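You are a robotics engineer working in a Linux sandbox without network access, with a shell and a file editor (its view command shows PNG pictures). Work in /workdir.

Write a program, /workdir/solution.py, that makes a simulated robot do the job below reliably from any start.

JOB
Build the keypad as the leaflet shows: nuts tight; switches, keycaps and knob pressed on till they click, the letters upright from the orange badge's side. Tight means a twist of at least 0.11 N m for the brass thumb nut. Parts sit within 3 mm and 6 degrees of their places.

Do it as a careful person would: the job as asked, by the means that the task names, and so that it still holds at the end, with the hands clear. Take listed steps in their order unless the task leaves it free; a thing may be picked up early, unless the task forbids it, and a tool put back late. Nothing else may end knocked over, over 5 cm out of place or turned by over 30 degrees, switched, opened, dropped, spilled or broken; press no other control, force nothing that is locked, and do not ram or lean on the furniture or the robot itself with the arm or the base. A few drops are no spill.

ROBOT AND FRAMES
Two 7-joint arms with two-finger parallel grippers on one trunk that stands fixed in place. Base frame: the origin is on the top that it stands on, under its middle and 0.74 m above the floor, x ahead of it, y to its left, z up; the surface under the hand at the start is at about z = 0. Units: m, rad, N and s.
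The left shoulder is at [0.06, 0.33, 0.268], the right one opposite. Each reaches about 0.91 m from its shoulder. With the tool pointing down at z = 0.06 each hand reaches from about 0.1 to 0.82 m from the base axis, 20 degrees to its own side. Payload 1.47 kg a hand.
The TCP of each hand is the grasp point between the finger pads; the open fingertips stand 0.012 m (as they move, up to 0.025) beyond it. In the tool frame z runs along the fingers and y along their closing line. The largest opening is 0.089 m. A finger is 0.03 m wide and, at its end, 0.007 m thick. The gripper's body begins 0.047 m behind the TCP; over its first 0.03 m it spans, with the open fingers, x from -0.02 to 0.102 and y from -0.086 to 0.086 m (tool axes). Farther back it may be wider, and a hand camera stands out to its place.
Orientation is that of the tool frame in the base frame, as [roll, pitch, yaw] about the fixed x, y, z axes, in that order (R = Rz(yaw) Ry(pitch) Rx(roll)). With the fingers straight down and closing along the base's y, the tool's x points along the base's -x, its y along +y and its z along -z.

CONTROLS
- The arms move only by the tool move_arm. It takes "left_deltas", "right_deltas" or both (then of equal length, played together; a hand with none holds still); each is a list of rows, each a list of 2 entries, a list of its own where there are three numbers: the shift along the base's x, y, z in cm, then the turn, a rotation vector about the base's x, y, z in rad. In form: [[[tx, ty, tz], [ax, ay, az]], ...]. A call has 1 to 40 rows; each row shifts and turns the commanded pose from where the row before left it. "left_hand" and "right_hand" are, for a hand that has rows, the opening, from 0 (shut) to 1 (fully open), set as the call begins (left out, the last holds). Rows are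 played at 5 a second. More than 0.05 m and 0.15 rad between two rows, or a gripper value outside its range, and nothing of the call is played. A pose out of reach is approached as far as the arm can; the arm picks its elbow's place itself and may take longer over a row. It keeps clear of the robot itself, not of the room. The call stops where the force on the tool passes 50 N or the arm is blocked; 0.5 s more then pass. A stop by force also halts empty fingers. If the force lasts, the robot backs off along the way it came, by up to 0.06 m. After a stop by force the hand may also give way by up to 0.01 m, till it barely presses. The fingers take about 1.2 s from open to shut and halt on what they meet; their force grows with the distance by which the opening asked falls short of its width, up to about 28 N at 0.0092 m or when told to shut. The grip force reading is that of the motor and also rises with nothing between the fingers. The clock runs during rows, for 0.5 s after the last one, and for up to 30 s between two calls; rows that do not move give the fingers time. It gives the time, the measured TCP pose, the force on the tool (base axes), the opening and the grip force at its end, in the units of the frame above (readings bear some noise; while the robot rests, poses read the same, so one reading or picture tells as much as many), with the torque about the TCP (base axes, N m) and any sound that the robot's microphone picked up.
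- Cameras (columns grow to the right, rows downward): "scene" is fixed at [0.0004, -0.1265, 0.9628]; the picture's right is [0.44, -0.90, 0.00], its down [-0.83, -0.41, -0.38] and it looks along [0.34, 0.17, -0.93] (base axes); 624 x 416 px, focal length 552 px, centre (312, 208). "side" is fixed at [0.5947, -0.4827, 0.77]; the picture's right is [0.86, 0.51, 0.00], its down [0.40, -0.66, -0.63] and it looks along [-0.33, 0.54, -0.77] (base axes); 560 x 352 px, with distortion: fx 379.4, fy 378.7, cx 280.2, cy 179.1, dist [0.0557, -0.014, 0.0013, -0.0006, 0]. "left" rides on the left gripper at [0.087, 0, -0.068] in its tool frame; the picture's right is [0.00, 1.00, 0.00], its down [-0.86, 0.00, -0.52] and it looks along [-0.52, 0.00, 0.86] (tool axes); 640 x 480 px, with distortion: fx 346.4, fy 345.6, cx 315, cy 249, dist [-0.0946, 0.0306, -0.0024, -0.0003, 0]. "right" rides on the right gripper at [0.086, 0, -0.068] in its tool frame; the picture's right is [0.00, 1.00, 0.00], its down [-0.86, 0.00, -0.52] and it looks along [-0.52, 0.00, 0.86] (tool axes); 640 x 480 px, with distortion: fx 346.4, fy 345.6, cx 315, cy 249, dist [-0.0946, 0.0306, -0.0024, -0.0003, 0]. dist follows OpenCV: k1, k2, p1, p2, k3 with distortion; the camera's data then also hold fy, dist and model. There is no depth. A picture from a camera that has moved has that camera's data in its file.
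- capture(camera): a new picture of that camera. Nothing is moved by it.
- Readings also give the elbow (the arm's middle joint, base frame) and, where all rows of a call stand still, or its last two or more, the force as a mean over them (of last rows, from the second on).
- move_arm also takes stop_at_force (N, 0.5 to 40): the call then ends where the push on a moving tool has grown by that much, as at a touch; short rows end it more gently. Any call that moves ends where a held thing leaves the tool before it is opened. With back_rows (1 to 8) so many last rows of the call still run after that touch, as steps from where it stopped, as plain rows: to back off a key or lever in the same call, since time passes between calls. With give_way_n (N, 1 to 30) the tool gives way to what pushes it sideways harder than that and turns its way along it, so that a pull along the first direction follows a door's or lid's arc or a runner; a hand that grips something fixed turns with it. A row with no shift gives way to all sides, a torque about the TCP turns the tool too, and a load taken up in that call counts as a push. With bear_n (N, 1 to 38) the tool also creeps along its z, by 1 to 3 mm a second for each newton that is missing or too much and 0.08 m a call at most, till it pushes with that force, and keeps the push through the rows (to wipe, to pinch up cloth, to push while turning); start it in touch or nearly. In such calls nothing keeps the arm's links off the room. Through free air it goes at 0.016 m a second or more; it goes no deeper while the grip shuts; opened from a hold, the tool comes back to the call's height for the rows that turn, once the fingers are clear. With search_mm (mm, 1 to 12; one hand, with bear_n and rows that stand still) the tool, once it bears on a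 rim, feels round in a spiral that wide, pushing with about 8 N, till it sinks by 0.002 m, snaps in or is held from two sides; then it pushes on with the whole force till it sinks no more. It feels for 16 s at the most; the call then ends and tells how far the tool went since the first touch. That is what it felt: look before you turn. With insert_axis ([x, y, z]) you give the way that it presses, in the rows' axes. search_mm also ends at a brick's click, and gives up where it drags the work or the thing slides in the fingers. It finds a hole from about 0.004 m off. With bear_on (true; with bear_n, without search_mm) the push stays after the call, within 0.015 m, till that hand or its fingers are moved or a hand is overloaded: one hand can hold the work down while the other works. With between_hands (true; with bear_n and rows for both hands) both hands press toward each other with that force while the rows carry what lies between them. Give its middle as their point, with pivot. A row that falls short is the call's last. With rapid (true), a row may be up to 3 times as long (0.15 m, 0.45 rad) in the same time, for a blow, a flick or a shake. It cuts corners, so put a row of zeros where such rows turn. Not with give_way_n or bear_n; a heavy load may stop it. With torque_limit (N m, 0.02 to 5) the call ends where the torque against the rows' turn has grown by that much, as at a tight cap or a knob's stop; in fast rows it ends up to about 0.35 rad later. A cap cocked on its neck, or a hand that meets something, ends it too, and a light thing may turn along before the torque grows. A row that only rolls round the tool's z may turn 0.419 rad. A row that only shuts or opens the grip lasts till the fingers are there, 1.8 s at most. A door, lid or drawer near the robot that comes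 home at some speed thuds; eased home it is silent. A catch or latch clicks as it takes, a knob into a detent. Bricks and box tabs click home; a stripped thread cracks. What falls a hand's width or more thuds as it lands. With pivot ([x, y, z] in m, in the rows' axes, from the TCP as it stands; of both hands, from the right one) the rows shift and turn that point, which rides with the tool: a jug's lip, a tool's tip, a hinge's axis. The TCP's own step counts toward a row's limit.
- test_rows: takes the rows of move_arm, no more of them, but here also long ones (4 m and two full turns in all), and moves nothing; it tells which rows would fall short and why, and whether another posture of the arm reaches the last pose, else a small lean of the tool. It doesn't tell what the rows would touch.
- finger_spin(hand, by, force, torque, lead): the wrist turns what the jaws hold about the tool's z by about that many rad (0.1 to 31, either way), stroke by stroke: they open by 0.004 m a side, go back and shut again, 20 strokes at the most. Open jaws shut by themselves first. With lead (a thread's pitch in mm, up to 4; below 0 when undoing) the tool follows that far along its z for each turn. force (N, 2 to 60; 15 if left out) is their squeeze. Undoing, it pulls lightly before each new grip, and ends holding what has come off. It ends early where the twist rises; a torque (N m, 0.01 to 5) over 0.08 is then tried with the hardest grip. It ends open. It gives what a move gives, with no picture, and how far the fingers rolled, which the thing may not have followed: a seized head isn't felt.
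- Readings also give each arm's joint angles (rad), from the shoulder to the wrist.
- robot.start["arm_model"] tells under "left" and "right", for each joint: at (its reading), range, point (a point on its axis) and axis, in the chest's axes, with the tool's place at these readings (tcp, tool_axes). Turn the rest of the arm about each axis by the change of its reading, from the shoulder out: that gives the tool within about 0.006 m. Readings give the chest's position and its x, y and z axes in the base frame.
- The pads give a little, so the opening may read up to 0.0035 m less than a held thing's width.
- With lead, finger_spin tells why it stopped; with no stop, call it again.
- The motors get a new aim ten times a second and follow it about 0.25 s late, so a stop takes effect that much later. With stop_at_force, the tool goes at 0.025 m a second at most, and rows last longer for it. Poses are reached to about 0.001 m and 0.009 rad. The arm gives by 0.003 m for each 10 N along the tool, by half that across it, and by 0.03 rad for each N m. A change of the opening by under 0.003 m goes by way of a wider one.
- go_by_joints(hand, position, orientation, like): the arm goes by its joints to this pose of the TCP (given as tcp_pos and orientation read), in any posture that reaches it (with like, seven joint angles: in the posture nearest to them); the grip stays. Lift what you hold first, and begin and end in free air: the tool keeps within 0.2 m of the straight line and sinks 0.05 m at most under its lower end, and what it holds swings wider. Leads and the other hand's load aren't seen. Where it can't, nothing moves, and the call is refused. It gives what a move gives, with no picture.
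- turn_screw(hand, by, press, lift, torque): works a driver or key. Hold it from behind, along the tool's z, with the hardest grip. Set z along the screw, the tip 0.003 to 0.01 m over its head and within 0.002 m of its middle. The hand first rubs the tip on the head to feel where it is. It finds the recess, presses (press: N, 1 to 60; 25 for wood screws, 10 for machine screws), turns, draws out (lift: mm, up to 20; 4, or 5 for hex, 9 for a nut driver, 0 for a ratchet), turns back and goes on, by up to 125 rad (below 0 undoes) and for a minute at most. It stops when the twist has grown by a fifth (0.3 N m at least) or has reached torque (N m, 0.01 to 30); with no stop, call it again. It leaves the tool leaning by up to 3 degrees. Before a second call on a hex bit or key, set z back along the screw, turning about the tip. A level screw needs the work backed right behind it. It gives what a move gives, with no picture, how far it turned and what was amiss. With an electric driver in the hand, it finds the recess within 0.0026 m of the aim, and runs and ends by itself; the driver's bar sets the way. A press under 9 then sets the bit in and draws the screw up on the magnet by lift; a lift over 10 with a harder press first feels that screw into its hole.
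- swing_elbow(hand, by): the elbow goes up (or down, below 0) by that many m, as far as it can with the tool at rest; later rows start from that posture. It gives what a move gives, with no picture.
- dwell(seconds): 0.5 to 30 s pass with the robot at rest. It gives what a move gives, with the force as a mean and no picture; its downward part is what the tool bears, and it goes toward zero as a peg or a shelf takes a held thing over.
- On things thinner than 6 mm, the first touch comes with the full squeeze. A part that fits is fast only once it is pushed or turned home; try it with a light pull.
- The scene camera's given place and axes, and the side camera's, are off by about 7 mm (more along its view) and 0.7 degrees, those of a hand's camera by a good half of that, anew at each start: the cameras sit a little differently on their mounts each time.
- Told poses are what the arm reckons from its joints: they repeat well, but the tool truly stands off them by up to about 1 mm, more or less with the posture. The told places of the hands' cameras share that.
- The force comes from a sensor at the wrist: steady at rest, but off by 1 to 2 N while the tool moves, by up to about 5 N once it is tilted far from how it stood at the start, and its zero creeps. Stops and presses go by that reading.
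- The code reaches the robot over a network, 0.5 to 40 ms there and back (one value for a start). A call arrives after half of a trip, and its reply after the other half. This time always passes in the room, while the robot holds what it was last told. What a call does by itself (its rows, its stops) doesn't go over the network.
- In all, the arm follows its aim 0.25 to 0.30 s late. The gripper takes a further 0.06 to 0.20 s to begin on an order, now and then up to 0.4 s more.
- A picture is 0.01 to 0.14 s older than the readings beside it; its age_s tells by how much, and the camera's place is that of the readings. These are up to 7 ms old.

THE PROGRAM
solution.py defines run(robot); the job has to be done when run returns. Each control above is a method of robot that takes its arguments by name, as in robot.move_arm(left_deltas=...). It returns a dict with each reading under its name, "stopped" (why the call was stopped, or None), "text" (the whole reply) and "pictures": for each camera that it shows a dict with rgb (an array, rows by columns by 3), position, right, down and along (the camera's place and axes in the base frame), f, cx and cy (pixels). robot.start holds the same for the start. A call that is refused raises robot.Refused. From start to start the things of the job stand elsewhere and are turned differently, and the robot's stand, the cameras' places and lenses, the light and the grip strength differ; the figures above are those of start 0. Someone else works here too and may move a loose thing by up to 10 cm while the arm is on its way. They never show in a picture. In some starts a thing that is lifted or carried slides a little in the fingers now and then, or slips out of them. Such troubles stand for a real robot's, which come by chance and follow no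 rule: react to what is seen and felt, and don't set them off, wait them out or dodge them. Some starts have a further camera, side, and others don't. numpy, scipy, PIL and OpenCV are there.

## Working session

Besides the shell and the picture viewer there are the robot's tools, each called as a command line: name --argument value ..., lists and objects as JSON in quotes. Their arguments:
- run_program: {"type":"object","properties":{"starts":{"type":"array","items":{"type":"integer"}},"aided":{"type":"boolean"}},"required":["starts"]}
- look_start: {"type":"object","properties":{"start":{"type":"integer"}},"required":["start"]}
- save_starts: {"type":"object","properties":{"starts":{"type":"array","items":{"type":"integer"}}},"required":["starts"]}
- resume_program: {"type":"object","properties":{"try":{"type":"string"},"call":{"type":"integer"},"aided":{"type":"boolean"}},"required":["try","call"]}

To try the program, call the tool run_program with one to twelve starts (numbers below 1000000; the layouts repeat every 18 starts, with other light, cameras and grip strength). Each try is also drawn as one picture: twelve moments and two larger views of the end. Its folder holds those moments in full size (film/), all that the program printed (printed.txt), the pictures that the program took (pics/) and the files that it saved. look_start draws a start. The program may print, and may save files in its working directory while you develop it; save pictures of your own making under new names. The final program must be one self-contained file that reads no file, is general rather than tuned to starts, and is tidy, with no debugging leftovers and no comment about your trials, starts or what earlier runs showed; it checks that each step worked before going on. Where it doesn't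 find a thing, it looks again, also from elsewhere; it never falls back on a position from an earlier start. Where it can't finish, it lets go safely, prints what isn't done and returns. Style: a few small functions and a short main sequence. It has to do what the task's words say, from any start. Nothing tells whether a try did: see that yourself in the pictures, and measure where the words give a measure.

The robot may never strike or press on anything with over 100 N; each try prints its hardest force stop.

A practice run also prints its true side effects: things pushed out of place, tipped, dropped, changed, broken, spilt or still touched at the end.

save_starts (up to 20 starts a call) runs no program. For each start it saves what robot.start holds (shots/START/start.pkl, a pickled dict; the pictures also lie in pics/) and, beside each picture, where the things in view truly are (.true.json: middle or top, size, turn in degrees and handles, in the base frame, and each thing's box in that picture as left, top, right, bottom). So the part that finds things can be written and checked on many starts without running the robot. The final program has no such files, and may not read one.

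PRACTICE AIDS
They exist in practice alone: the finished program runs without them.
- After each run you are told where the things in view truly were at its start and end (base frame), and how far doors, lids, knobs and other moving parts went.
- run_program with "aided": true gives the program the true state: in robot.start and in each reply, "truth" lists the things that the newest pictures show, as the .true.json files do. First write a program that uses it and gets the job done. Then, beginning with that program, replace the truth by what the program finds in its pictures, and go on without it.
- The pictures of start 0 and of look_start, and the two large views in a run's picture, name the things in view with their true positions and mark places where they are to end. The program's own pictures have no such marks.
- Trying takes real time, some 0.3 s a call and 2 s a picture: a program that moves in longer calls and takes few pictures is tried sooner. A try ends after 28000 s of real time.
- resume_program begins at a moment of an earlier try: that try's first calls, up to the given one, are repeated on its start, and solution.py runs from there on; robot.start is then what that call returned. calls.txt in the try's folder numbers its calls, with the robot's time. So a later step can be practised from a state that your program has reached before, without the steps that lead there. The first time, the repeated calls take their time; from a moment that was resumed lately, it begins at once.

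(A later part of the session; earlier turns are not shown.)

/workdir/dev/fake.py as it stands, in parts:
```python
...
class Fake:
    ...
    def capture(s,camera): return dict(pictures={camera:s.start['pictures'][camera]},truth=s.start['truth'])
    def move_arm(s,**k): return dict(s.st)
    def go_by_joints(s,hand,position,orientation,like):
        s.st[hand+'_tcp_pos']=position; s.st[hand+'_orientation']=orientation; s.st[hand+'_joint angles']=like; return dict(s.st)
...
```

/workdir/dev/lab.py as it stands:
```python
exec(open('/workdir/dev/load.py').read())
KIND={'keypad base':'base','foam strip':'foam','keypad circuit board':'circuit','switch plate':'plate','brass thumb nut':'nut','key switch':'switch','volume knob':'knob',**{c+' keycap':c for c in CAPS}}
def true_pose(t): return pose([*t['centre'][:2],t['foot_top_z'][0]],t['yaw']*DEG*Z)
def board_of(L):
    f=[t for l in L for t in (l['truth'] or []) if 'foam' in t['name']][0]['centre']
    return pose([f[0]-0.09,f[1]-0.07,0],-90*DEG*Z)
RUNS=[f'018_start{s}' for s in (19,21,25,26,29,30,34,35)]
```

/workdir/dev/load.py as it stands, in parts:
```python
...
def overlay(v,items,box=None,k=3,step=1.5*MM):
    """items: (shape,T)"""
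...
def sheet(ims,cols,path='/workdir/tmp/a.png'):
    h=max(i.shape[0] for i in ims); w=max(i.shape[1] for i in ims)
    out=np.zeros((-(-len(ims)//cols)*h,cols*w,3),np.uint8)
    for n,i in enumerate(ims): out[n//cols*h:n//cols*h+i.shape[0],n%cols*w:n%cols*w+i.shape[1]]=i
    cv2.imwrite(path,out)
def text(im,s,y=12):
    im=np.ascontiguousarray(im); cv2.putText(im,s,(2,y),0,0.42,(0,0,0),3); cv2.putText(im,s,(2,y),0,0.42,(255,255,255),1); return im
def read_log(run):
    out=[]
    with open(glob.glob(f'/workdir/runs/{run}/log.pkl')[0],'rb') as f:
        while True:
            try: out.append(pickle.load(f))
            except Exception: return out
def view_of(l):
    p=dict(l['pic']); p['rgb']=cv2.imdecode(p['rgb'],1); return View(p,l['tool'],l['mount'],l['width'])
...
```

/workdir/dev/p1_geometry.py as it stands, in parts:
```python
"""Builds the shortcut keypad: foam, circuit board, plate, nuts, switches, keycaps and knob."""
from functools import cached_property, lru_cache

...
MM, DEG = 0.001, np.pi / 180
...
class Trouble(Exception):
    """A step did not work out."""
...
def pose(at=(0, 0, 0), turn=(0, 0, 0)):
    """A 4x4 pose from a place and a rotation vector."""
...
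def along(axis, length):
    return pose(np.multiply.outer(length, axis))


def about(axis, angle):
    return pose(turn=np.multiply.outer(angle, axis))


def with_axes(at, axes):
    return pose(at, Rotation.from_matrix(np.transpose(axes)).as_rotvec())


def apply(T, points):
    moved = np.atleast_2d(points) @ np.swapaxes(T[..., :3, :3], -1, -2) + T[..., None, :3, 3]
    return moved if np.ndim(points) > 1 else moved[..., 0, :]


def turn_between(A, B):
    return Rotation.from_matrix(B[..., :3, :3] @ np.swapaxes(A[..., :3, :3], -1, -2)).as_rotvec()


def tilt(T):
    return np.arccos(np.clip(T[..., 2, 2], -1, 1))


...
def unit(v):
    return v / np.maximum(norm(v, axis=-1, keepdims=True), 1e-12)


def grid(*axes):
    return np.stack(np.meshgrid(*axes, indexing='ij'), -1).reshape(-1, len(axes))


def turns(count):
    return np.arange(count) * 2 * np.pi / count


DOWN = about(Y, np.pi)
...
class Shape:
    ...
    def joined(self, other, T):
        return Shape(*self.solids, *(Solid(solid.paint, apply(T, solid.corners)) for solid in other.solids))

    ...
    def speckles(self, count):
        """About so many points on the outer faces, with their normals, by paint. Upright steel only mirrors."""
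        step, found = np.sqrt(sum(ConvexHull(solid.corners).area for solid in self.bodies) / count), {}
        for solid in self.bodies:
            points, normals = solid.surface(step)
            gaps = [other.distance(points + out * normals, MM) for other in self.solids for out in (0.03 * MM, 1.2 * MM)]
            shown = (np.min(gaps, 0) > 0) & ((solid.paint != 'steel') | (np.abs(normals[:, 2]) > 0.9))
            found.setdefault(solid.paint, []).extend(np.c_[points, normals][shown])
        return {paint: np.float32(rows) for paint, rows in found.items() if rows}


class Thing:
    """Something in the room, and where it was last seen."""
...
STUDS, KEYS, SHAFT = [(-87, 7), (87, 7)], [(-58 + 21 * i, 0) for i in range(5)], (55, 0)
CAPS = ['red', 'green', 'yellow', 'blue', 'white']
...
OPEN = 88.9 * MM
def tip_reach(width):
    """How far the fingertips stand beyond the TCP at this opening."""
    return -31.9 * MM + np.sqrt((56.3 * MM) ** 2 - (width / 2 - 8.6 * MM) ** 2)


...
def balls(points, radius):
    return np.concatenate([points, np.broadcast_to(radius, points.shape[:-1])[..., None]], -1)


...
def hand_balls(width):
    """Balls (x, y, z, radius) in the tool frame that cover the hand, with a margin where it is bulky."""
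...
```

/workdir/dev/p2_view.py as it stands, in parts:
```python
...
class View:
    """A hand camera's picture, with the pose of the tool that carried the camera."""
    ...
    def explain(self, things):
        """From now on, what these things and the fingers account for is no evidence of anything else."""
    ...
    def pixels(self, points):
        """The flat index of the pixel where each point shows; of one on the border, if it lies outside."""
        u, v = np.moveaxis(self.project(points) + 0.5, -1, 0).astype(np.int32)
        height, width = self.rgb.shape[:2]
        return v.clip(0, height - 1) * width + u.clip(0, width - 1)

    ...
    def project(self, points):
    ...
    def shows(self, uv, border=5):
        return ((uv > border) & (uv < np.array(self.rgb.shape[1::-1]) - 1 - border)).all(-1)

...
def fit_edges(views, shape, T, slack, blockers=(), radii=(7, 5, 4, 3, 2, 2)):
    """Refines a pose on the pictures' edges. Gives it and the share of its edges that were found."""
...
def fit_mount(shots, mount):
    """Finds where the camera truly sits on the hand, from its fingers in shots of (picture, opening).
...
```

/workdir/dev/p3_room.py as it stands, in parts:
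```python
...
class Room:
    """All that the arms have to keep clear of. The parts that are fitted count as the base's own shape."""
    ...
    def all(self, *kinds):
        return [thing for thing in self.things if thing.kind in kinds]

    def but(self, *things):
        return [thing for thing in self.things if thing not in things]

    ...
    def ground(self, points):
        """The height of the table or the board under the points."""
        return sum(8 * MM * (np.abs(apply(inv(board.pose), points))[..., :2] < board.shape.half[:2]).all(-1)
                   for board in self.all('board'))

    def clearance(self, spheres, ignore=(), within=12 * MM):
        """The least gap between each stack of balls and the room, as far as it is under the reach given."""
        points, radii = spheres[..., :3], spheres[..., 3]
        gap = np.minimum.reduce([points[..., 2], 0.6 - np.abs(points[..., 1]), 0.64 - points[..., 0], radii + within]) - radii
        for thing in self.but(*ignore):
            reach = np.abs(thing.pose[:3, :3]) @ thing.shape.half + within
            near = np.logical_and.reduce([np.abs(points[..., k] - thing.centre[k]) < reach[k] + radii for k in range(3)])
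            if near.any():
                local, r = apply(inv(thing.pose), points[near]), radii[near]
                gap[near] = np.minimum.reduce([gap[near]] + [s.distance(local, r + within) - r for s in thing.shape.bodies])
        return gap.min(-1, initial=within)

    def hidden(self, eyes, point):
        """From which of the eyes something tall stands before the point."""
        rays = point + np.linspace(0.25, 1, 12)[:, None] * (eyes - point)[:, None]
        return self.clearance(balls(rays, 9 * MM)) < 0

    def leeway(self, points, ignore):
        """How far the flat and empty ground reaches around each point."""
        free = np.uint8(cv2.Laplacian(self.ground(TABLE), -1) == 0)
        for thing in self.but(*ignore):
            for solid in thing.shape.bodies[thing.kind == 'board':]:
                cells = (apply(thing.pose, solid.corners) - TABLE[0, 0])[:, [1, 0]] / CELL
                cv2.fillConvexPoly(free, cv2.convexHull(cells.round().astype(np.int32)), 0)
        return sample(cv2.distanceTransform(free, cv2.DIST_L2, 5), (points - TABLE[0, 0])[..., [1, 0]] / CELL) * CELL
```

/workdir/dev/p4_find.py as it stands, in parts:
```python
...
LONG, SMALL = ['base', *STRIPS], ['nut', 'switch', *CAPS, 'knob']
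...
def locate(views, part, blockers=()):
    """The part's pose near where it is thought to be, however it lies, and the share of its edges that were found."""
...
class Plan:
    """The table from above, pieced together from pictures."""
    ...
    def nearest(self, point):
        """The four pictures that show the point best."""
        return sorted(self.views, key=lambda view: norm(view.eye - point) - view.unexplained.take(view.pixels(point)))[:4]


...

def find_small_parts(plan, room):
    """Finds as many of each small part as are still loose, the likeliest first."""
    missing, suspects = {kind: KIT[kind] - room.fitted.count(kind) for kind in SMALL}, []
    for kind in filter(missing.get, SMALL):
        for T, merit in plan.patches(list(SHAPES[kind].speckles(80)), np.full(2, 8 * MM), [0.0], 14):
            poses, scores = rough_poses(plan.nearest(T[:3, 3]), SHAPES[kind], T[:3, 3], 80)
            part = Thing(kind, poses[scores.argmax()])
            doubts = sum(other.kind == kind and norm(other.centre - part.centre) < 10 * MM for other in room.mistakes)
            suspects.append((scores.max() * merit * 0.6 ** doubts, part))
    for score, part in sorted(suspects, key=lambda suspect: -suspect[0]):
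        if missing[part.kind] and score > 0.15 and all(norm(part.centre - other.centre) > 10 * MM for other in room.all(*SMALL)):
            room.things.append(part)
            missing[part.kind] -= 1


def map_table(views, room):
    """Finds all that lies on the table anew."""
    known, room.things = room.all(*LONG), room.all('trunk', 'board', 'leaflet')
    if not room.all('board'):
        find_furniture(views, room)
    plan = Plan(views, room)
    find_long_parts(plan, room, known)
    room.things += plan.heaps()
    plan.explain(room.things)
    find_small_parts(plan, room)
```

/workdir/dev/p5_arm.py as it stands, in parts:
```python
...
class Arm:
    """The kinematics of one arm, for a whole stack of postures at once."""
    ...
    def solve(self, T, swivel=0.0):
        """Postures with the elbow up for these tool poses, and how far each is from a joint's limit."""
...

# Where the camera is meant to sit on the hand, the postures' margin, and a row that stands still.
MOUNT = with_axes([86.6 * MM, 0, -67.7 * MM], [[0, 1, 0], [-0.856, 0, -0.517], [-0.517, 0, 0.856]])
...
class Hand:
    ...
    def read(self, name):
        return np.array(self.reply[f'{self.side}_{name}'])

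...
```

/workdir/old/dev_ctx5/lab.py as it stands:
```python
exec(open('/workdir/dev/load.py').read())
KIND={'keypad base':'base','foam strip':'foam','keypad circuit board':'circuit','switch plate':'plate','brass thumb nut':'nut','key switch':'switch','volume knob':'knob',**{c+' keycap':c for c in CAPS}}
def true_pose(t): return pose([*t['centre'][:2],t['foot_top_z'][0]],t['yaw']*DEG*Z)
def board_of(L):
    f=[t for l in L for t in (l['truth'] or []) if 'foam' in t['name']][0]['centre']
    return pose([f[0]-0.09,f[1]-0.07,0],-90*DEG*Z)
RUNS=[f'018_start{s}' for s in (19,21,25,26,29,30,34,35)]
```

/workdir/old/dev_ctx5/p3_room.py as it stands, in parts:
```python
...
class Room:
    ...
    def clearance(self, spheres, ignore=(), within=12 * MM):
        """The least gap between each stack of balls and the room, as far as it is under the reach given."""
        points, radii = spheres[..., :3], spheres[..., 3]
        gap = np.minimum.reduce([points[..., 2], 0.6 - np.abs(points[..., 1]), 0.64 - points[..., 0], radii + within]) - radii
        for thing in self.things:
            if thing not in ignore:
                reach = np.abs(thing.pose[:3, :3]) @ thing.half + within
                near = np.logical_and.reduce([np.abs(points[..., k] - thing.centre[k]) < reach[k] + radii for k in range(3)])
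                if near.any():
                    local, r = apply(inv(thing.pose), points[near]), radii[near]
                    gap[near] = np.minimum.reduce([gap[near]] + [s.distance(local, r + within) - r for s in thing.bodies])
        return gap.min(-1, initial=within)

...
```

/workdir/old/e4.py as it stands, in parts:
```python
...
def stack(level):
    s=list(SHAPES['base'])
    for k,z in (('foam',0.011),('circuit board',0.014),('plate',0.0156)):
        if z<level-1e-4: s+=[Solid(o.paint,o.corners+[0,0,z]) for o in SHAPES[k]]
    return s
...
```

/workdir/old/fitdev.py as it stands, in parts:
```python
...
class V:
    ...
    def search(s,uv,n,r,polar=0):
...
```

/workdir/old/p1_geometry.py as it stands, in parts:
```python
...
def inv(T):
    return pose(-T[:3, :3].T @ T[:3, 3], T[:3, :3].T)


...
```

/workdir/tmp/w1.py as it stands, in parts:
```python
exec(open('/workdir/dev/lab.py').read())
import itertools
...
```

```bash
cd /workdir; cat > tmp/w2.py <<'E'
exec(open('/workdir/dev/lab.py').read())
src=open('/workdir/dev/p4_find.py').read()
import re
f=src[src.index('def find_small_parts'):src.index('def map_table')].replace("    for score, part in sorted","    room.suspects=sorted(suspects,key=lambda s:-s[0])\n    for score, part in sorted"); exec(f)
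ims=[]
for r in sys.argv[1:] or RUNS:
    L=read_log(r); S=[l for l in L if l['tag']=='survey']; V=[view_of(l) for l in S]
    room=Room(); map_table(V,room)
    TT={(KIND[t['name']],tuple(t['centre'])) for l in S for t in l['truth'] if t['name'] in KIND}
    print(r)
    for k,c in sorted(TT):
        if k in SMALL and not any(norm(p.centre-c)<0.007 for p in room.all(k)):
            print('  missed',k,c,[(p.kind,round(float(s),2),p in room.things) for s,p in room.suspects if norm(p.centre-c)<0.012])
    for s,p in room.suspects:
        if p in room.things and not any(k==p.kind and norm(p.centre-c)<0.007 for k,c in TT) and p.kind!='knob':
            print('  false',p.kind,p.centre,round(float(s),2))
            v=Plan(V,room).nearest(p.centre)[0]; ims.append(text(overlay(v,[(p.shape,p.pose)],box=45,k=3),r[-2:]+p.kind))
    print('  true scores',[round(float(s),2) for s,p in room.suspects if p in room.things])
if ims: sheet(ims,6)
E
python3 tmp/w2.py 018_start19 018_start29 018_start34 018_start35
```

```text
018_start19
  missed switch (0.151, 0.352, 0.008) [('switch', 0.44, False), ('white', 0.17, False), ('knob', 0.14, False)]
  missed switch (0.18, 0.274, 0.007) [('switch', 0.33, False), ('knob', 0.31, False), ('white', 0.03, False)]
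  false switch [ 0.213 -0.204  0.009] 0.53
  false switch [ 0.212 -0.158  0.007] 0.51
  true scores [1.41, 1.02, 0.94, 0.86, 0.84, 0.78, 0.77, 0.58, 0.54, 0.53, 0.52, 0.51, 0.49]
018_start29
  missed white (0.125, -0.142, 0.006) [('white', 0.73, False), ('switch', 0.55, False), ('knob', 0.28, False)]
  false white [ 0.213 -0.301  0.01 ] 0.78
  true scores [1.04, 0.97, 0.92, 0.87, 0.87, 0.84, 0.78, 0.77, 0.76, 0.74, 0.72, 0.69, 0.64]
018_start34
  missed switch (0.122, -0.155, 0.008) [('switch', 0.52, False), ('knob', 0.2, False), ('white', 0.16, False)]
  false switch [0.181 0.026 0.009] 0.81
  true scores [1.07, 0.94, 0.92, 0.87, 0.87, 0.81, 0.81, 0.73, 0.72, 0.68, 0.57, 0.47, 0.23]
018_start35
  missed switch (0.169, -0.26, 0.016) [('switch', 0.37, False), ('white', 0.26, False), ('knob', 0.08, False)]
  false switch [ 0.165 -0.213  0.015] 0.38
  true scores [1.08, 1.02, 1.02, 0.95, 0.95, 0.91, 0.81, 0.71, 0.57, 0.54, 0.52, 0.47, 0.38]
```

View /workdir/tmp/a.png

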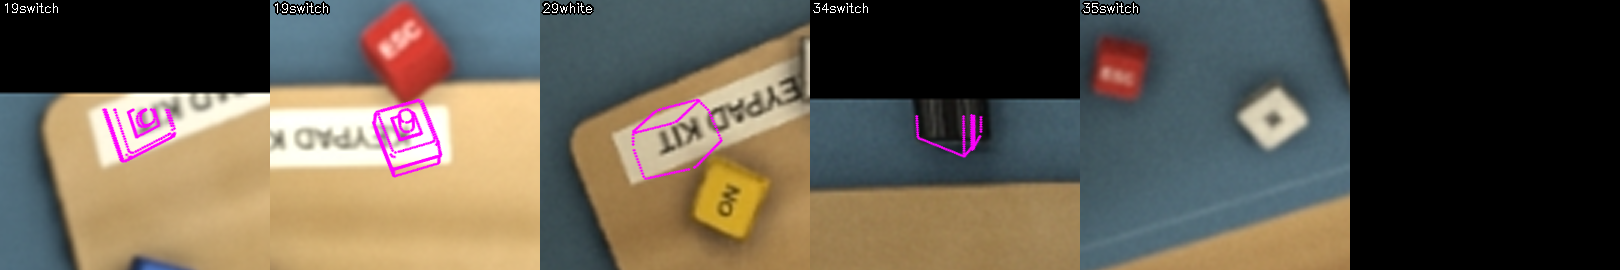

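```bash
cd /workdir; python3 - <<'E'
p=open('dev/p4_find.py').read()
p=p.replace('''        return sorted(self.views, key=lambda view: norm(view.eye - point) - view.unexplained.take(view.pixels(point)))[:4]''',
'''        shown = [view for view in self.views if view.shows(view.project(point), 12)] or self.views
        return sorted(shown, key=lambda view: norm(view.eye - point) - view.unexplained.take(view.pixels(point)))[:4]''')
open('dev/p4_find.py','w').write(p)
E
python3 tmp/w2.py; sed -i 's/for out in (0.03 \* MM, 1.2 \* MM)\]/for out in (0.03 * MM, 0.031 * MM)]/' dev/p1_geometry.py; echo ======; python3 tmp/w2.py;  sed -i 's/for out in (0.03 \* MM, 0.031 \* MM)\]/for out in (0.03 * MM, 1.2 * MM)]/' dev/p1_geometry.py
```

```text
018_start19
  true scores [1.41, 1.04, 0.94, 0.86, 0.84, 0.79, 0.78, 0.77, 0.76, 0.73, 0.72, 0.69, 0.49]
018_start21
  true scores [1.04, 1.03, 0.97, 0.93, 0.81, 0.81, 0.81, 0.8, 0.8, 0.8, 0.77, 0.68, 0.67]
018_start25
  true scores [1.12, 1.11, 1.11, 1.04, 1.01, 0.91, 0.9, 0.87, 0.87, 0.85, 0.81, 0.81, 0.77]
018_start26
  true scores [1.19, 1.03, 1.0, 0.98, 0.95, 0.87, 0.87, 0.79, 0.76, 0.71, 0.69, 0.68, 0.47]
018_start29
  true scores [1.18, 1.04, 1.04, 0.97, 0.97, 0.92, 0.88, 0.87, 0.84, 0.76, 0.75, 0.74, 0.69]
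018_start30
  true scores [1.17, 1.06, 1.05, 1.03, 0.98, 0.93, 0.9, 0.82, 0.79, 0.78, 0.72, 0.61, 0.39]
018_start34
  true scores [1.15, 1.07, 0.94, 0.92, 0.9, 0.89, 0.87, 0.86, 0.85, 0.81, 0.76, 0.74, 0.73]
018_start35
  true scores [1.37, 1.09, 1.08, 0.95, 0.95, 0.94, 0.91, 0.81, 0.81, 0.73, 0.73, 0.7, 0.62]
======
018_start19
  true scores [1.41, 1.04, 0.94, 0.86, 0.84, 0.79, 0.78, 0.77, 0.76, 0.73, 0.72, 0.69, 0.49]
018_start21
  true scores [1.04, 1.03, 0.97, 0.93, 0.81, 0.81, 0.81, 0.8, 0.8, 0.8, 0.77, 0.68, 0.67]
018_start25
  true scores [1.12, 1.11, 1.11, 1.04, 1.01, 0.91, 0.9, 0.87, 0.87, 0.85, 0.81, 0.81, 0.77]
018_start26
  true scores [1.19, 1.03, 1.0, 0.98, 0.95, 0.87, 0.87, 0.79, 0.76, 0.71, 0.69, 0.68, 0.47]
018_start29
  true scores [1.18, 1.04, 1.04, 0.97, 0.97, 0.92, 0.88, 0.87, 0.84, 0.76, 0.75, 0.74, 0.69]
018_start30
  true scores [1.17, 1.06, 1.05, 1.03, 0.98, 0.93, 0.9, 0.82, 0.79, 0.78, 0.72, 0.61, 0.39]
018_start34
  true scores [1.15, 1.07, 0.94, 0.92, 0.9, 0.89, 0.87, 0.86, 0.85, 0.81, 0.76, 0.74, 0.73]
018_start35
  true scores [1.37, 1.09, 1.08, 0.95, 0.95, 0.94, 0.91, 0.81, 0.81, 0.73, 0.73, 0.7, 0.62]
```

```bash
cd /workdir/dev; python3 - <<'E'
p=open('p5_arm.py').read()
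p=p[:p.index("# Where the camera is meant")]+'''# Where the camera is meant to sit on the hand, the joints' margin, the least height for travel, the fingers' play.
MOUNT = with_axes([86.6 * MM, 0, -67.7 * MM], [[0, 1, 0], [-0.856, 0, -0.517], [-0.517, 0, 0.856]])
SPARE, HEADROOM, PLAY = 0.025, 32 * MM, 7 * MM


def hand_pose(at, yaw=0.0, lean=0.0):
    """Fingers down; at yaw 0 the camera is on the robot's side, and a lean above 0 raises it."""
    return pose(at) @ about(Z, yaw) @ DOWN @ about(Y, lean)


def backed(T, length=20 * MM):
    return T @ along(Z, -length)


def hover(T):
    """Where the hand waits before it closes in on a pose."""
    return along(Z, 30 * MM) @ backed(T)


class Hand:
    """One arm with its gripper and camera. Its load sits at the pose 'hold' in the tool frame."""

    def __init__(self, robot, side, room):
        self.robot, self.side, self.room, self.arm = robot, side, room, Arm(robot.start, side)
        self.sign = 1 if side == 'left' else -1
        self.reply, self.mount, self.other, self.parked = robot.start, MOUNT, None, True
        self.aim, self.load, self.hold = self.tool, None, None

    def read(self, name):
        return np.array(self.reply[f'{self.side}_{name}'])

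    @property
    def tool(self):
        return pose(self.read('tcp_pos'), Rotation.from_euler('xyz', self.read('orientation')).as_rotvec())

    @property
    def width(self):
        return float(self.read('width'))

    @property
    def clicked(self):
        return bool(re.search('heard.*(snap|click)', self.reply['text']))

    def picture(self):
        return self.robot.capture(camera=self.side)['pictures'][self.side]

    def look(self):
        return View(self.picture(), self.tool, self.mount, self.width)

    def line(self, *stops, step=25 * MM, opening=None, **options):
        """Moves straight from pose to pose. Tells whether it got to the last."""
        rows = []
        for start, stop in zip((self.aim, *stops), stops):
            shift, turn = stop[:3, 3] - start[:3, 3], turn_between(start, stop)
            count = int(np.clip(np.ceil(max(norm(shift) / step, norm(turn) / 0.14)), 1, 40 // len(stops)))
            rows += [[(100 * shift / count).tolist(), (turn / count).tolist()]] * count
        if opening is not None:
            options[self.side + '_hand'] = float(np.clip(opening / OPEN, 0, 1))
        self.reply = self.robot.move_arm(**{self.side + '_deltas': rows}, **options)
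        arrived = not self.reply['stopped'] and 'out of reach' not in self.reply['text']
        self.aim = stops[-1] if arrived and 'search_mm' not in options else self.tool
        return arrived

    def grip(self, opening):
        self.line(self.aim, opening=opening)

    def advance(self, length, force, step=1 * MM):
        """Moves along the fingers, or back, till that force is met. Tells whether it went all the way."""
        return self.line(self.aim @ along(Z, length), step=step, stop_at_force=force)

    def withdraw(self):
        return self.line(backed(self.aim), hover(self.aim), step=10 * MM, stop_at_force=18)

    def settle(self, T, span):
        """Comes down to the pose, over again till the play of the joints is made up for across that span."""
        aim = T
        for _ in range(3):
            self.line(backed(aim, 8 * MM), aim, step=5 * MM)
            miss, turn = T[:3, 3] - self.tool[:3, 3], turn_between(self.tool, T)
            if norm(miss[:2]) + span * abs(turn[2]) < 0.35 * MM:
                break
            aim = pose(aim[:3, 3] + 0.7 * miss, 0.7 * turn) @ pose(-aim[:3, 3]) @ aim

    def release(self):
        """Lets go of the load and draws back."""
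        self.grip(min(self.width + PLAY, OPEN))
        self.load.pose = self.tool @ self.hold
        self.room.things.append(self.load)
        self.load = None
        self.withdraw()

    def can_pass(self, q, T):
        """For each posture, whether the arm, the hand and its load have room to travel there."""
        own = hand_balls(round(self.width, 3))
        if self.load:
            own = np.vstack([own, balls(apply(self.hold, self.load.shape.skin), 0)])
        points = apply(T, own[:, :3])
        hand = self.room.clearance(balls(points, np.maximum(own[:, 3], 10 * MM)))
        arm = self.room.clearance(self.arm.balls(q), [self.room.trunk])
        return (hand > 0) & (arm > 0) & (points[..., 2].min(-1) > HEADROOM)

    def ways(self, goal):
        """Ways from here to a posture that keep clear of the room, the shortest first."""
        start = self.read('joint angles')
        home = self.arm.solve(hand_pose([[0.3, 0.17 * self.sign, 0.2]], np.pi))[0][0]
        middle = (start + goal) / 2
        detours = [[np.r_[(middle + share * (home - middle))[:6], roll]]
                   for share in (0.3, 1) for roll in (middle[6], start[6], goal[6])]
        for way in [[], *detours, [np.r_[home[:6], start[6]], np.r_[home[:6], goal[6]]]]:
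            q = np.vstack([np.linspace(a, b, int(np.abs(b - a).max() / 0.05) + 3) for a, b in zip([start, *way], [*way, goal])])
            q = q[np.minimum(np.abs(q - start).max(1), np.abs(q - goal).max(1)) > 0.05]
            if not len(q) or self.can_pass(q, self.arm.place(q)[0]).all():
                yield [*way, goal]

    def travel(self, T):
        """Goes through free air to the pose. Tells whether a way was found."""
        if not self.other.parked:
            self.other.park()
        for way in self.ways(self.arm.solve(T[None])[0][0]):
            for posture, stop in zip(way, [*self.arm.place(np.array(way))[0][:-1], T]):
                try:
                    self.reply = self.robot.go_by_joints(
                        hand=self.side, position=stop[:3, 3].tolist(), like=posture.tolist(),
                        orientation=Rotation.from_matrix(stop[:3, :3]).as_euler('xyz').tolist())
                except self.robot.Refused:
                    return False
                self.aim, self.parked = self.tool if self.reply['stopped'] else stop, False
                if self.reply['stopped']:
                    raise Trouble(f'the {self.side} arm was stopped: {self.reply["stopped"]}')
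            return True
        return False

    def go(self, poses, costs=0.0):
        """Travels to the best of the poses that can be reached."""
        q, spare = self.arm.solve(poses)
        good = np.argsort(costs + 0.1 * norm(q - self.read('joint angles'), axis=1))
        good = good[spare[good] > SPARE][:200]
        if not any(self.travel(poses[i]) for i in good[self.can_pass(q[good], poses[good])][:10]):
            raise Trouble(f'the {self.side} arm finds no way to where it is needed')

    def park(self):
        self.go(hand_pose([0.27, 0.44 * self.sign, 0.27], turns(8)))
        self.parked = True

    def crowding(self, poses, openings):
        """A cost for closing in on each pose with that opening: low where there is room, endless where there is none."""
        q, spare = self.arm.solve(np.vstack([poses, hover(poses)]))
        spare = np.minimum(spare - SPARE, self.room.clearance(self.arm.balls(q), [self.room.trunk]))
        good, costs = np.flatnonzero(spare.reshape(2, -1).min(0) > 0), np.full(len(poses), np.inf)
        if len(good):
            own = np.array([hand_balls(opening) for opening in np.broadcast_to(openings, costs.shape)[good].round(3)])[:, None]
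            path = np.concatenate([backed(poses[good, None], np.array([0, 4, 10, 20]) * MM), hover(poses[good, None])], 1)
            gaps = self.room.clearance(balls(apply(path, own[..., :3]), own[..., 3]), within=5 * MM) / MM
            gap = gaps[:, 1:].min(1)
            costs[good] = np.where((gaps[:, 0] > -0.8) & (gap > 0.8), np.maximum(3 - gap, 0) / 2, np.inf)
        return costs

    def options(self, poses, openings, costs):
        """A few of the cheapest poses on which the hand can close in, as (cost, index)."""
        order, found = np.argsort(costs)[:np.isfinite(costs).sum()][:3000], []
        for batch in np.split(order, range(100, len(order), 100)):
            if len(batch) and not (len(found) > 5 and costs[batch[0]] > min(found)[0] - 0.2):
                total = costs[batch] + self.crowding(poses[batch], np.broadcast_to(openings, costs.shape)[batch])
                found += [option for option in zip(total, batch) if option[0] < np.inf]
        return sorted(found)[:8]

    def approach(self, poses, opening, costs):
        """Travels to just short of the best of the poses, and gives its index."""
        for _, i in self.options(poses, opening, costs + 0.1 * norm(turn_between(self.aim, poses), axis=1)):
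            if self.travel(hover(poses[i])):
                return i
        raise Trouble(f'the {self.side} hand finds no room where it is needed')

    def look_at(self, point, distance, shun, noise):
        """A close picture of the point, if possible from another side than the eyes to be shunned."""
        yaw, lean, ray, extra = grid(turns(12), np.array([0, -20, 20, 35]) * DEG, np.array([28, 42]) * DEG, [0, 0.015, 0.04, 0.1]).T
        sight = np.c_[-np.sin(ray), 0 * ray, np.cos(ray)] * (distance + extra)[:, None]
        poses = hand_pose(point, yaw, lean) @ pose(-sight - self.mount[:3, 3])
        eyes = apply(poses, self.mount[:3, 3])
        rays = unit(eyes - point)
        costs = 12 * extra + np.abs(lean) + 3 * np.abs(np.arccos(rays[:, 2]) - 28 * DEG) + 9 * self.room.hidden(eyes, point)
        for eye in shun:
            costs += 4 * np.maximum(0.8 - norm(rays - unit(eye - point), axis=1), 0)
        self.go(poses, costs + noise(len(poses)))
        return self.look()

    def calibrate(self):
        """Learns from pictures of its own fingers where the camera sits."""
        shots = []
        for opening in (22 * MM, 50 * MM, OPEN):
            self.grip(opening)
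            shots.append((self.picture(), self.width))
        mount, share = fit_mount(shots, MOUNT)
        if share < 0.2:
            raise Trouble(f'the {self.side} camera does not show the fingers well')
        self.mount = mount
'''
open('p5_arm.py','w').write(p)
p=open('p1_geometry.py').read()
p=p.replace("from functools import","import re\nfrom functools import")
open('p1_geometry.py','w').write(p)
E
cat > p6_grasp.py <<'E'


# ------------------------------------------------------------------ choosing grasps

# The grasps from which a part can go straight to its seat, the best first: the width between the pads, the place
# along the part, and how far above its underside the fingertips end. And how many ways round it fits.
SPREAD = (0, -12, 12, -25, 25)
GRIPS = {
    'base': [(51.4, x, 2) for x in SPREAD],
    'foam': [(42, x, tips) for tips in (-1.5, 0.3) for x in SPREAD],
    'circuit': [(42, x, -2) for x in SPREAD] + [(12, SHAFT[0] + x, 2.2) for x in (0, -6, 6)],
    'plate': [(42, x, 0.5) for x in SPREAD],
    'nut': [(17.7, 0, 3.5)],
    'switch': [(14.5, x, 5.4) for x in (0, -3.5, 3.5)],
    **{colour: [(18.2, x, 2) for x in (0, -4, 4)] for colour in CAPS},
    'knob': [(20, 0, 5)],
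}
SYMMETRY = {'nut': 12, 'switch': 4, 'knob': 12}
LEANS = np.arange(-35, 56, 5) * DEG


def spins(kind):
    return about(Z, turns(SYMMETRY.get(kind, 1)))


def upright_holds(kind):
    """The kind's listed grasps as poses of the part in the tool frame, with widths and costs."""
    width, x, tips = np.repeat(GRIPS[kind], 2, axis=0).T * MM
    tools = pose(np.c_[x, 0 * x, tips + tip_reach(width)]) @ DOWN @ about(Z, np.arange(len(x)) * np.pi)
    return inv(tools), width, np.arange(len(x)) // 2 * 0.1


def release_height(hold, width):
    """How far above its seat a part is let go, so that the fingertips stay above what it is laid on."""
    return np.maximum(tip_reach(width) - hold[..., 2, 3] + 0.5 * MM, 0)


def seating_grasps(hands, part, seat):
    """Tool poses that take the part so that it can go to the seat, with holds, widths and each hand's costs."""
    holds, widths, costs = upright_holds(part.kind)
    ways = spins(part.kind)[:, None] @ inv(holds)
    holds, widths = np.tile(holds, (len(ways), 1, 1)), np.tile(widths, len(ways))
    at_seat = along(Z, release_height(holds, widths)) @ seat @ ways.reshape(-1, 4, 4)
    costs = [np.tile(costs + hand.crowding(at_seat, widths + PLAY).reshape(len(ways), -1).min(0), len(ways)) for hand in hands]
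    return part.pose @ ways.reshape(-1, 4, 4), holds, widths, widths + PLAY, costs


def landings(shape, holds, width):
    """For each hold and each lean of the hand: the cost of setting the part down so, and the TCP's height then."""
    ups = hand_pose([0, 0, 0], 0, LEANS)[:, 2, :3]
    corners = apply(holds, shape.hull.corners)
    part = np.stack([(corners @ up).min(-1) for up in ups], -1)
    fingers = (np.array([(x, 0, tip_reach(width) - 3 * MM) for x in (-13.3 * MM, 13.3 * MM)]) @ ups.T).min(0) - 4 * MM
    heights = -np.minimum(part, fingers)
    tilts = np.arccos(np.clip(holds[..., :3, 2] @ ups.T, -1, 1))
    return tilts / (25 * DEG) + ((part + heights) / (5 * MM)) ** 2 + 0.3 * np.abs(LEANS), heights


def shifting_grasps(hands, part):
    """Tool poses that take the part, however it lies, so that it can be set down as upright as may be."""
    if part.kind in LONG:
        holds, widths, costs = upright_holds(part.kind)
        return part.pose @ inv(holds), holds, widths, widths + PLAY, [costs] * len(hands)
    shape, width, sides = part.shape, GRIPS[part.kind][0][0] * MM, SYMMETRY.get(part.kind, 4)
    skews = np.array([0, -15, 15, -30, 30] if sides == 4 else [0]) * DEG
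    side, skew, lean, shift, depth = grid(turns(sides), skews, LEANS[::2], np.array([0, -5, 5, -10, 10, -14, 14]) * MM,
                                          np.arange(-5, 6, 2.5) * MM).T
    lying = part.pose @ pose(shape.middle) @ about(Z, side)
    across = lying[:, :3, 1]
    tools = hand_pose(part.centre, np.arctan2(-across[:, 0], across[:, 1]) + skew, lean)
    swing = np.cross(across, tools[:, :3, 1])  # how the part turns as the fingers shut on it
    tools = tools @ pose(np.c_[shift, 0 * shift, depth - tip_reach(width)])
    holds = inv(tools) @ pose(part.centre, swing) @ pose(-part.centre) @ lying @ pose(-shape.middle)
    cheek = np.vstack(list(shape.speckles(600).values()))[:, :3]
    cheek = apply(holds, cheek[cheek[:, 1] > shape.half[1] - 0.7 * MM])
    covered = np.mean((np.abs(cheek[..., 0]) < 14 * MM) & (cheek[..., 2] < tip_reach(width) - 1 * MM), 1)
    tips = apply(tools, np.array([(x, 0, tip_reach(width) - 3 * MM) for x in (-13.3 * MM, 13.3 * MM)]))[..., 2].min(1) - 3 * MM
    good = (covered > 0.12) & (norm(swing, axis=1) < 0.6) & (tips > apply(part.pose, shape.hull.corners)[:, 2].min())
    tools, holds, swing = tools[good], holds[good], norm(swing[good], axis=1)
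    costs = 0.3 / covered[good] + 3 * swing + 0.3 * np.abs(lean[good]) + landings(shape, holds, width)[0].min(1)
    return tools, holds, np.full(len(tools), width), width * (1 + 0.7 * swing) + PLAY, [costs] * len(hands)


def resting_places(hand):
    """Tool poses that set the load down on flat and empty ground, with their costs."""
    shape, room = hand.load.shape, hand.room
    costs, heights = landings(shape, hand.hold, hand.width)
    spots = grid(np.arange(0.17, 0.44, 0.01), np.arange(-0.33, 0.335, 0.01), [0])
    spots[:, 2] = room.ground(spots)
    leans = np.argsort(costs)[:3 if hand.load.kind in SMALL else 1]
    tools = hand_pose(np.outer(heights[leans], Z), turns(12)[:, None], LEANS[leans])
    tools[..., :2, 3] = -apply(tools @ hand.hold, shape.middle)[..., :2]
    spine = apply(tools @ hand.hold, shape.middle + np.outer(np.linspace(-1, 1, 7), X) * (shape.half[0] - 0.6 * shape.half[1]))
    spine = spots[:, None, None, None] + spine
    spare = room.leeway(spine).min(-1) - shape.half[1]
    costs = costs[leans] + np.maximum(35 * MM - spare, 0) / (15 * MM) + 5 * norm(spine[..., :2] - [0.3, 0], axis=-1).max(-1)
    good = np.nonzero((spare > 6 * MM) & (spine[..., 0].min(-1) > 0.16))
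    return pose(spots[good[0]]) @ tools[good[1:]], costs[good]
E
cat > p7_job.py <<'E'


# ------------------------------------------------------------------ fastening; 'gap' is the part's height over its seat

def lay_on(hand, gap):
    """Lowers a strip over the studs. Tells whether it went down."""
    hand.advance(gap() - release_height(hand.hold, hand.width), force=4, step=2 * MM)
    return gap() < release_height(hand.hold, hand.width) + 2.5 * MM


def screw_on(hand, gap):
    """Spins a nut down its stud and tightens it with the hardest grip. Tells whether it is tight."""
    hand.advance(gap() + 1 * MM, force=4)
    if gap() > 8 * MM:
        return False
    for _ in range(4):
        hand.reply = hand.robot.finger_spin(hand=hand.side, by=25, force=15, torque=0.15, lead=0.8)
        hand.aim = hand.tool
        if hand.reply['stopped']:
            break
    if 'twist' in (hand.reply['stopped'] or ''):
        slack = hand.read('ft_torque')[2]
        hand.grip(0)
        for _ in range(6):
            hand.line(hand.aim @ about(Z, 0.1))
            if hand.width > 12 * MM and hand.read('ft_torque')[2] - slack > 0.16:
                return True
    hand.release()
    raise Trouble('the nut did not come tight')


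def press_on(hand, gap):
    """Presses a switch, a keycap or the knob on till it clicks. Tells whether it is fast."""
    hand.advance(gap() + 2 * MM, force=3)
    if not hand.clicked:
        hand.line(*[hand.aim] * 3, bear_n=12, search_mm=4)
    if not hand.clicked:
        hand.advance(8 * MM, force=16, step=0.5 * MM)
    return hand.clicked or (gap() < 2 * MM and not hand.advance(-8 * MM, force=5))


# ------------------------------------------------------------------ the job

# The leaflet's steps: the part, its place on the base, and the height of its underside over the base's.
STEPS = ([('foam', (0, 0), 11.7), ('circuit', (0, 0), 14.7), ('plate', (0, 0), 16.3)] + [('nut', at, 21.3) for at in STUDS]
         + [('switch', at, 16.9) for at in KEYS] + [(cap, at, 29.3) for cap, at in zip(CAPS, KEYS)] + [('knob', SHAFT, 25.3)])

# Where the left hand stands to look over the table (x, y, yaw); the right hand mirrors it.
LOOKOUTS = [(0.3, 0.09, 0), (0.3, 0.3, 20 * DEG), (0.28, 0.36, np.pi), (0.23, 0.1, np.pi)]

# How far a fit may stray from what is known: of a thing that lies still, and of one that may slide in the fingers.
LYING, HELD = [2 * MM, 2 * MM, 0.15 * MM, 0.003, 0.003, 0.05], [0.15 * MM, 1 * MM, 2 * MM, 0.01, 0.02, 0.02]


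def apart(shape, A, B):
    """How far two poses of a part are apart along its length, as a vector for each end."""
    ends = shape.middle + np.outer([-1, 1], X) * (shape.half[0] - shape.half[1])
    return apply(A, ends) - apply(B, ends)


class Bench:
    """The two hands at work, and what they know of the room."""

    def __init__(self, robot):
        self.room, self.random = Room(), np.random.default_rng(0)
        self.hands = left, right = [Hand(robot, side, self.room) for side in ('left', 'right')]
        left.other, right.other = right, left
        self.surveyed, self.checked, self.setbacks = False, False, 0

    def noise(self, count):
        """Random costs that grow with the setbacks, so that what went wrong is tried in another way."""
        return self.random.random(count) * 0.3 * min(self.setbacks, 5)

    def survey(self):
        """Looks over the whole table, each time from slightly other places after a setback."""
        views = []
        for hand in sorted(self.hands, key=lambda hand: hand.parked):
            for x, y, yaw in LOOKOUTS:
                shift = (self.noise(2) - self.noise(2)) * 0.04
                turn = np.array([0, -1, 1, -2, 2]) * 15 * DEG
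                hand.go(hand_pose([x + shift[0], (y + shift[1]) * hand.sign, 0.27], yaw * hand.sign + turn), np.abs(turn) + self.noise(5))
                if hand.mount is MOUNT:
                    hand.calibrate()
                views.append(hand.look())
        map_table(views, self.room)
        self.surveyed, self.checked = True, False

    def inspect(self, part):
        """Finds exactly how the part and its small neighbours lie, from two close pictures."""
        def effort(hand):
            reach = norm((part.centre - hand.arm.points[0])[:2])
            return reach + (reach < 0.21) + 0.1 * hand.parked + self.noise(1)[0] / 2
        hand, views = min(self.hands, key=effort), []
        for _ in range(2):
            views.append(hand.look_at(part.centre, 0.2 if part.kind in LONG else 0.13, [view.eye for view in views], self.noise))
        near = [other for other in self.room.all(*SMALL) if other is not part and norm(other.centre - part.centre) < 50 * MM]
        for thing in [part, *near]:
            for view in views:
                view.explain(self.room.but(thing))
            T, share = locate(views, thing, [base for base in self.room.all('base') if base is not thing])
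            if share > 0.5:
                thing.pose = T
            elif thing is part:
                self.room.mistakes.append(Thing(part.kind, part.pose))
                self.surveyed = False
                raise Trouble(f'the {part.kind} is not where it was seen')

    def follow(self, hand, part):
        """Looks whether the part still lies as it did, and gives the slight motion that corrects its pose."""
        blockers = [base for base in self.room.all('base') if base is not part]
        T, share = fit_edges([hand.look()], part.shape, part.pose, LYING, blockers)
        if share < 0.35 or norm(apart(part.shape, T, part.pose), axis=1).max() > 3 * MM:
            raise Trouble(f'the {part.kind} no longer lies as it did')
        motion, part.pose = T @ inv(part.pose), T
        return motion

    def grasp(self, part, grasps):
        """Shuts a hand on the part with the best of the grasps. Gives that hand, or None if none can be done."""
        tools, holds, widths, openings, costs = grasps
        noise, options = self.noise(len(tools)), []
        for hand, own in zip(self.hands, costs):
            own = own + noise + 0.4 * hand.parked + 0.1 * norm(turn_between(hand.aim, tools), axis=1)
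            options += [(cost, i, hand) for cost, i in hand.options(tools, openings, own)]
        for _, i, hand in sorted(options, key=lambda option: option[0]):
            if hand.travel(hover(tools[i])):
                self.close_on(hand, part, tools[i], holds[i], widths[i], openings[i])
                return hand
        return None

    def close_on(self, hand, part, T, hold, width, opening):
        """Takes hold of the part from the hover pose, watching it all the way."""
        T = self.follow(hand, part) @ T
        hand.line(backed(T), step=6 * MM, opening=opening)
        hand.advance(20 * MM, force=4, step=4 * MM)
        if norm(hand.tool[:3, 3] - T[:3, 3]) > 2.5 * MM:
            raise Trouble(f'the fingers met something on their way to the {part.kind}')
        T = self.follow(hand, part) @ T
        hand.hold = along(X, apply(inv(hand.tool), T[:3, 3])[0]) @ along(Z, apply(inv(hand.tool), T[:3, 3])[2]) @ hold
        hand.grip(width - (3 if part.kind == 'foam' else 12) * MM)
        if not -4 * MM < hand.width - width < 2 * MM:
            hand.grip(opening)
            raise Trouble(f'the fingers did not get hold of the {part.kind}')
        hand.load = part
        self.room.things.remove(part)

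    def set_down(self, hand):
        """Sets the load down where there is room."""
        tools, costs = resting_places(hand)
        T = tools[hand.approach(tools, hand.width + PLAY, costs + self.noise(len(tools)))]
        hand.line(backed(T))
        hand.advance(20 * MM, force=3, step=2 * MM)
        hand.release()

    def shift(self, part):
        """Moves the part to a free spot, more upright; or else the neighbour that keeps the fingers from it."""
        hand = self.grasp(part, shifting_grasps(self.hands, part))
        if not hand:
            for part in sorted(set(self.room.all(*SMALL)) - {part}, key=lambda other: norm(other.centre - part.centre))[:1]:
                self.inspect(part)
                hand = self.grasp(part, shifting_grasps(self.hands, part))
        if not hand:
            raise Trouble(f'the {part.kind} cannot be taken hold of')
        hand.withdraw()
        self.set_down(hand)

    def workable(self):
        """Whether the base lies firm, and a hand can turn all round over each stud."""
        base, hold = self.room.keypad.pose, upright_holds('nut')[0][0]
        feet = apply(base, grid([-70, 70], [-20, 20], [0]) * MM)
        rounds = [base @ pose(np.r_[at, 30] * MM) @ spins('nut') @ inv(hold) for at in STUDS]
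        return ((np.abs(feet[:, 2] - self.room.ground(feet)) < 3.5 * MM).all()
                and all(any(np.isfinite(hand.crowding(tools, 26 * MM)).sum() > 10 for hand in self.hands) for tools in rounds))

    def get_ready(self):
        """Empties the hands, and makes sure of where things are and that the base lies well."""
        for hand in self.hands:
            if hand.aim[2, 3] < 0.075:
                hand.withdraw()
            if hand.load:
                self.set_down(hand)
            if hand.width < OPEN - 5 * MM:
                hand.grip(OPEN)
        if not self.surveyed or not self.room.all('base'):
            self.survey()
        if not self.checked:
            self.inspect(self.room.keypad)
            self.checked = self.workable()
            if not self.checked:
                self.shift(self.room.keypad)
        return self.checked

    def bring(self, hand, seat):
        """Carries the load to just over its seat, by sight of both."""
        part, keypad = hand.load, self.room.keypad
        seats = along(Z, release_height(hand.hold, hand.width)) @ seat @ spins(part.kind)
        seat = seats[hand.approach(keypad.pose @ seats @ inv(hand.hold), hand.width + PLAY, self.noise(len(seats)))]
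        views, above = [], hand.aim
        for aside in (-50 * MM, 50 * MM) if part.kind in STRIPS else (0,):
            if aside:
                hand.line(along(keypad.pose[:3, 1], aside) @ above)
            view = hand.look()
            held, share = fit_edges([view], part.shape, hand.tool @ hand.hold, HELD, radii=(9, 6, 4, 3, 2, 2))
            view.fingers.append(Thing(part.kind, held))
            views.append(view)
        slip = inv(hand.tool @ hand.hold) @ held
        if share < 0.35 or norm(slip[:3, 3]) > 3 * MM or tilt(slip) > 4 * DEG:
            raise Trouble(f'the {part.kind} has slipped in the fingers')
        hand.hold = hand.hold @ slip
        T, share = fit_edges(views, keypad.shape, keypad.pose, LYING, radii=(9, 6, 4, 3, 2, 2))
        if share < 0.4 or norm(apart(keypad.shape, T, keypad.pose), axis=1).max() > 4 * MM:
            self.checked = False
            raise Trouble('the base no longer lies as it did')
        keypad.pose = T
        hand.line(hover(T @ seat @ inv(hand.hold)))
        hand.settle(T @ seat @ along(Z, (18 if part.kind in STRIPS else 10) * MM) @ inv(hand.hold), part.shape.half[0])

    def fasten(self, hand, seat):
        """Brings the load to its seat, makes it fast there and lets go."""
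        part, keypad = hand.load, self.room.keypad

        def place():
            return (inv(keypad.pose @ seat) @ hand.tool @ hand.hold)[:3, 3]
        method = lay_on if part.kind in STRIPS else screw_on if part.kind == 'nut' else press_on
        for attempt in range(3):
            if attempt or part.kind in STRIPS or norm(place()[:2]) > 2 * MM:
                hand.withdraw()
                self.bring(hand, seat)
            if method(hand, lambda: place()[2]):
                return hand.release()
        raise Trouble(f'the {part.kind} does not go into its place')

    def confirm(self, hand, part, seat):
        """Looks whether the part sits in its place; from then on it counts as a piece of the keypad."""
        keypad = self.room.keypad
        place = keypad.pose @ seat
        hand.grip(OPEN)
        part.pose, share = fit_edges([hand.look()], part.shape, place, [0.5 * MM, 0.5 * MM, 2 * MM, 0.02, 0.03, 0.03], [keypad])
        if share < 0.4 or norm(apart(part.shape, part.pose, place), axis=1).max() > 2 * MM:
            self.inspect(part)
            if norm(apart(part.shape, part.pose, place), axis=1).max() > 2.5 * MM:
                raise Trouble(f'the {part.kind} does not sit in its place')
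        keypad.shape = keypad.shape.joined(part.shape, seat)
        self.room.things.remove(part)
        self.room.fitted.append(part.kind)

    def work_on(self, kind, seat):
        """Fits a part of this kind, or first moves what has to be moved for that. Tells whether it is fitted."""
        keypad, parts = self.room.keypad, self.room.all(kind)
        if not parts:
            self.surveyed = False
            raise Trouble(f'no {kind} is to be seen')
        litter = [part for part in self.room.all(*SMALL) if part.kind != kind
                  and (np.abs(apply(inv(keypad.pose), part.centre)) < keypad.shape.half + 14 * MM)[:2].all()]
        part = min(litter or parts, key=lambda part: norm(part.centre - apply(keypad.pose, seat[:3, 3])) + 0.1 * self.noise(1)[0])
        self.inspect(part)
        fit = part.kind == kind and (kind in STRIPS or tilt(part.pose) < 8 * DEG)
        hand = fit and self.grasp(part, seating_grasps(self.hands, part, keypad.pose @ seat))
        if not hand:
            self.shift(part)
            return False
        self.fasten(hand, seat)
        self.confirm(hand, part, seat)
        return True

    def install(self, kind, seat):
        """Keeps at one step of the leaflet till it is done."""
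        self.setbacks = 0
        for _ in range(20):
            try:
                if self.get_ready() and self.work_on(kind, seat):
                    return
            except Trouble as trouble:
                print(f'Trying again: {trouble}.')
                self.setbacks += 1
        raise Trouble(f'the {kind} could not be fitted')

    def stand_clear(self):
        """Lets go of anything still held, on what lies under it, and parks the hands."""
        for hand in sorted(self.hands, key=lambda hand: hand.parked):
            if hand.load:
                hand.line(along(Z, -hand.aim[2, 3]) @ hand.aim, step=5 * MM, stop_at_force=3)
                hand.release()
            try:
                hand.park()
            except Trouble:
                hand.parked = True


def run(robot):
    bench = Bench(robot)
    bench.stand_clear()
    try:
        for kind, at, height in STEPS:
            bench.install(kind, pose(np.r_[at, height] * MM))
        print('The keypad is built.')
    except Trouble as trouble:
        print(f'Stopped: {trouble}. Not done:', ', '.join(step[0] for step in STEPS[len(bench.room.fitted):]))
    bench.stand_clear()
E
sed -i 's/def leeway(self, points, ignore):/def leeway(self, points):/; s/        for thing in self.but(\*ignore):\n            for solid/XX/' p3_room.py; python3 - <<'E'
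p=open('/workdir/dev/p3_room.py').read()
p=p.replace("""        for thing in self.but(*ignore):
            for solid in thing.shape.bodies[""","""        for thing in self.things:
            for solid in thing.shape.bodies[""")
open('/workdir/dev/p3_room.py','w').write(p)
p=open('/workdir/dev/p6_grasp.py').read()
p=p.replace('with holds, widths and each hand\'s costs."""','with holds, widths, openings and each hand\'s costs."""')
open('/workdir/dev/p6_grasp.py','w').write(p)
E
```

```text
(no output)
```

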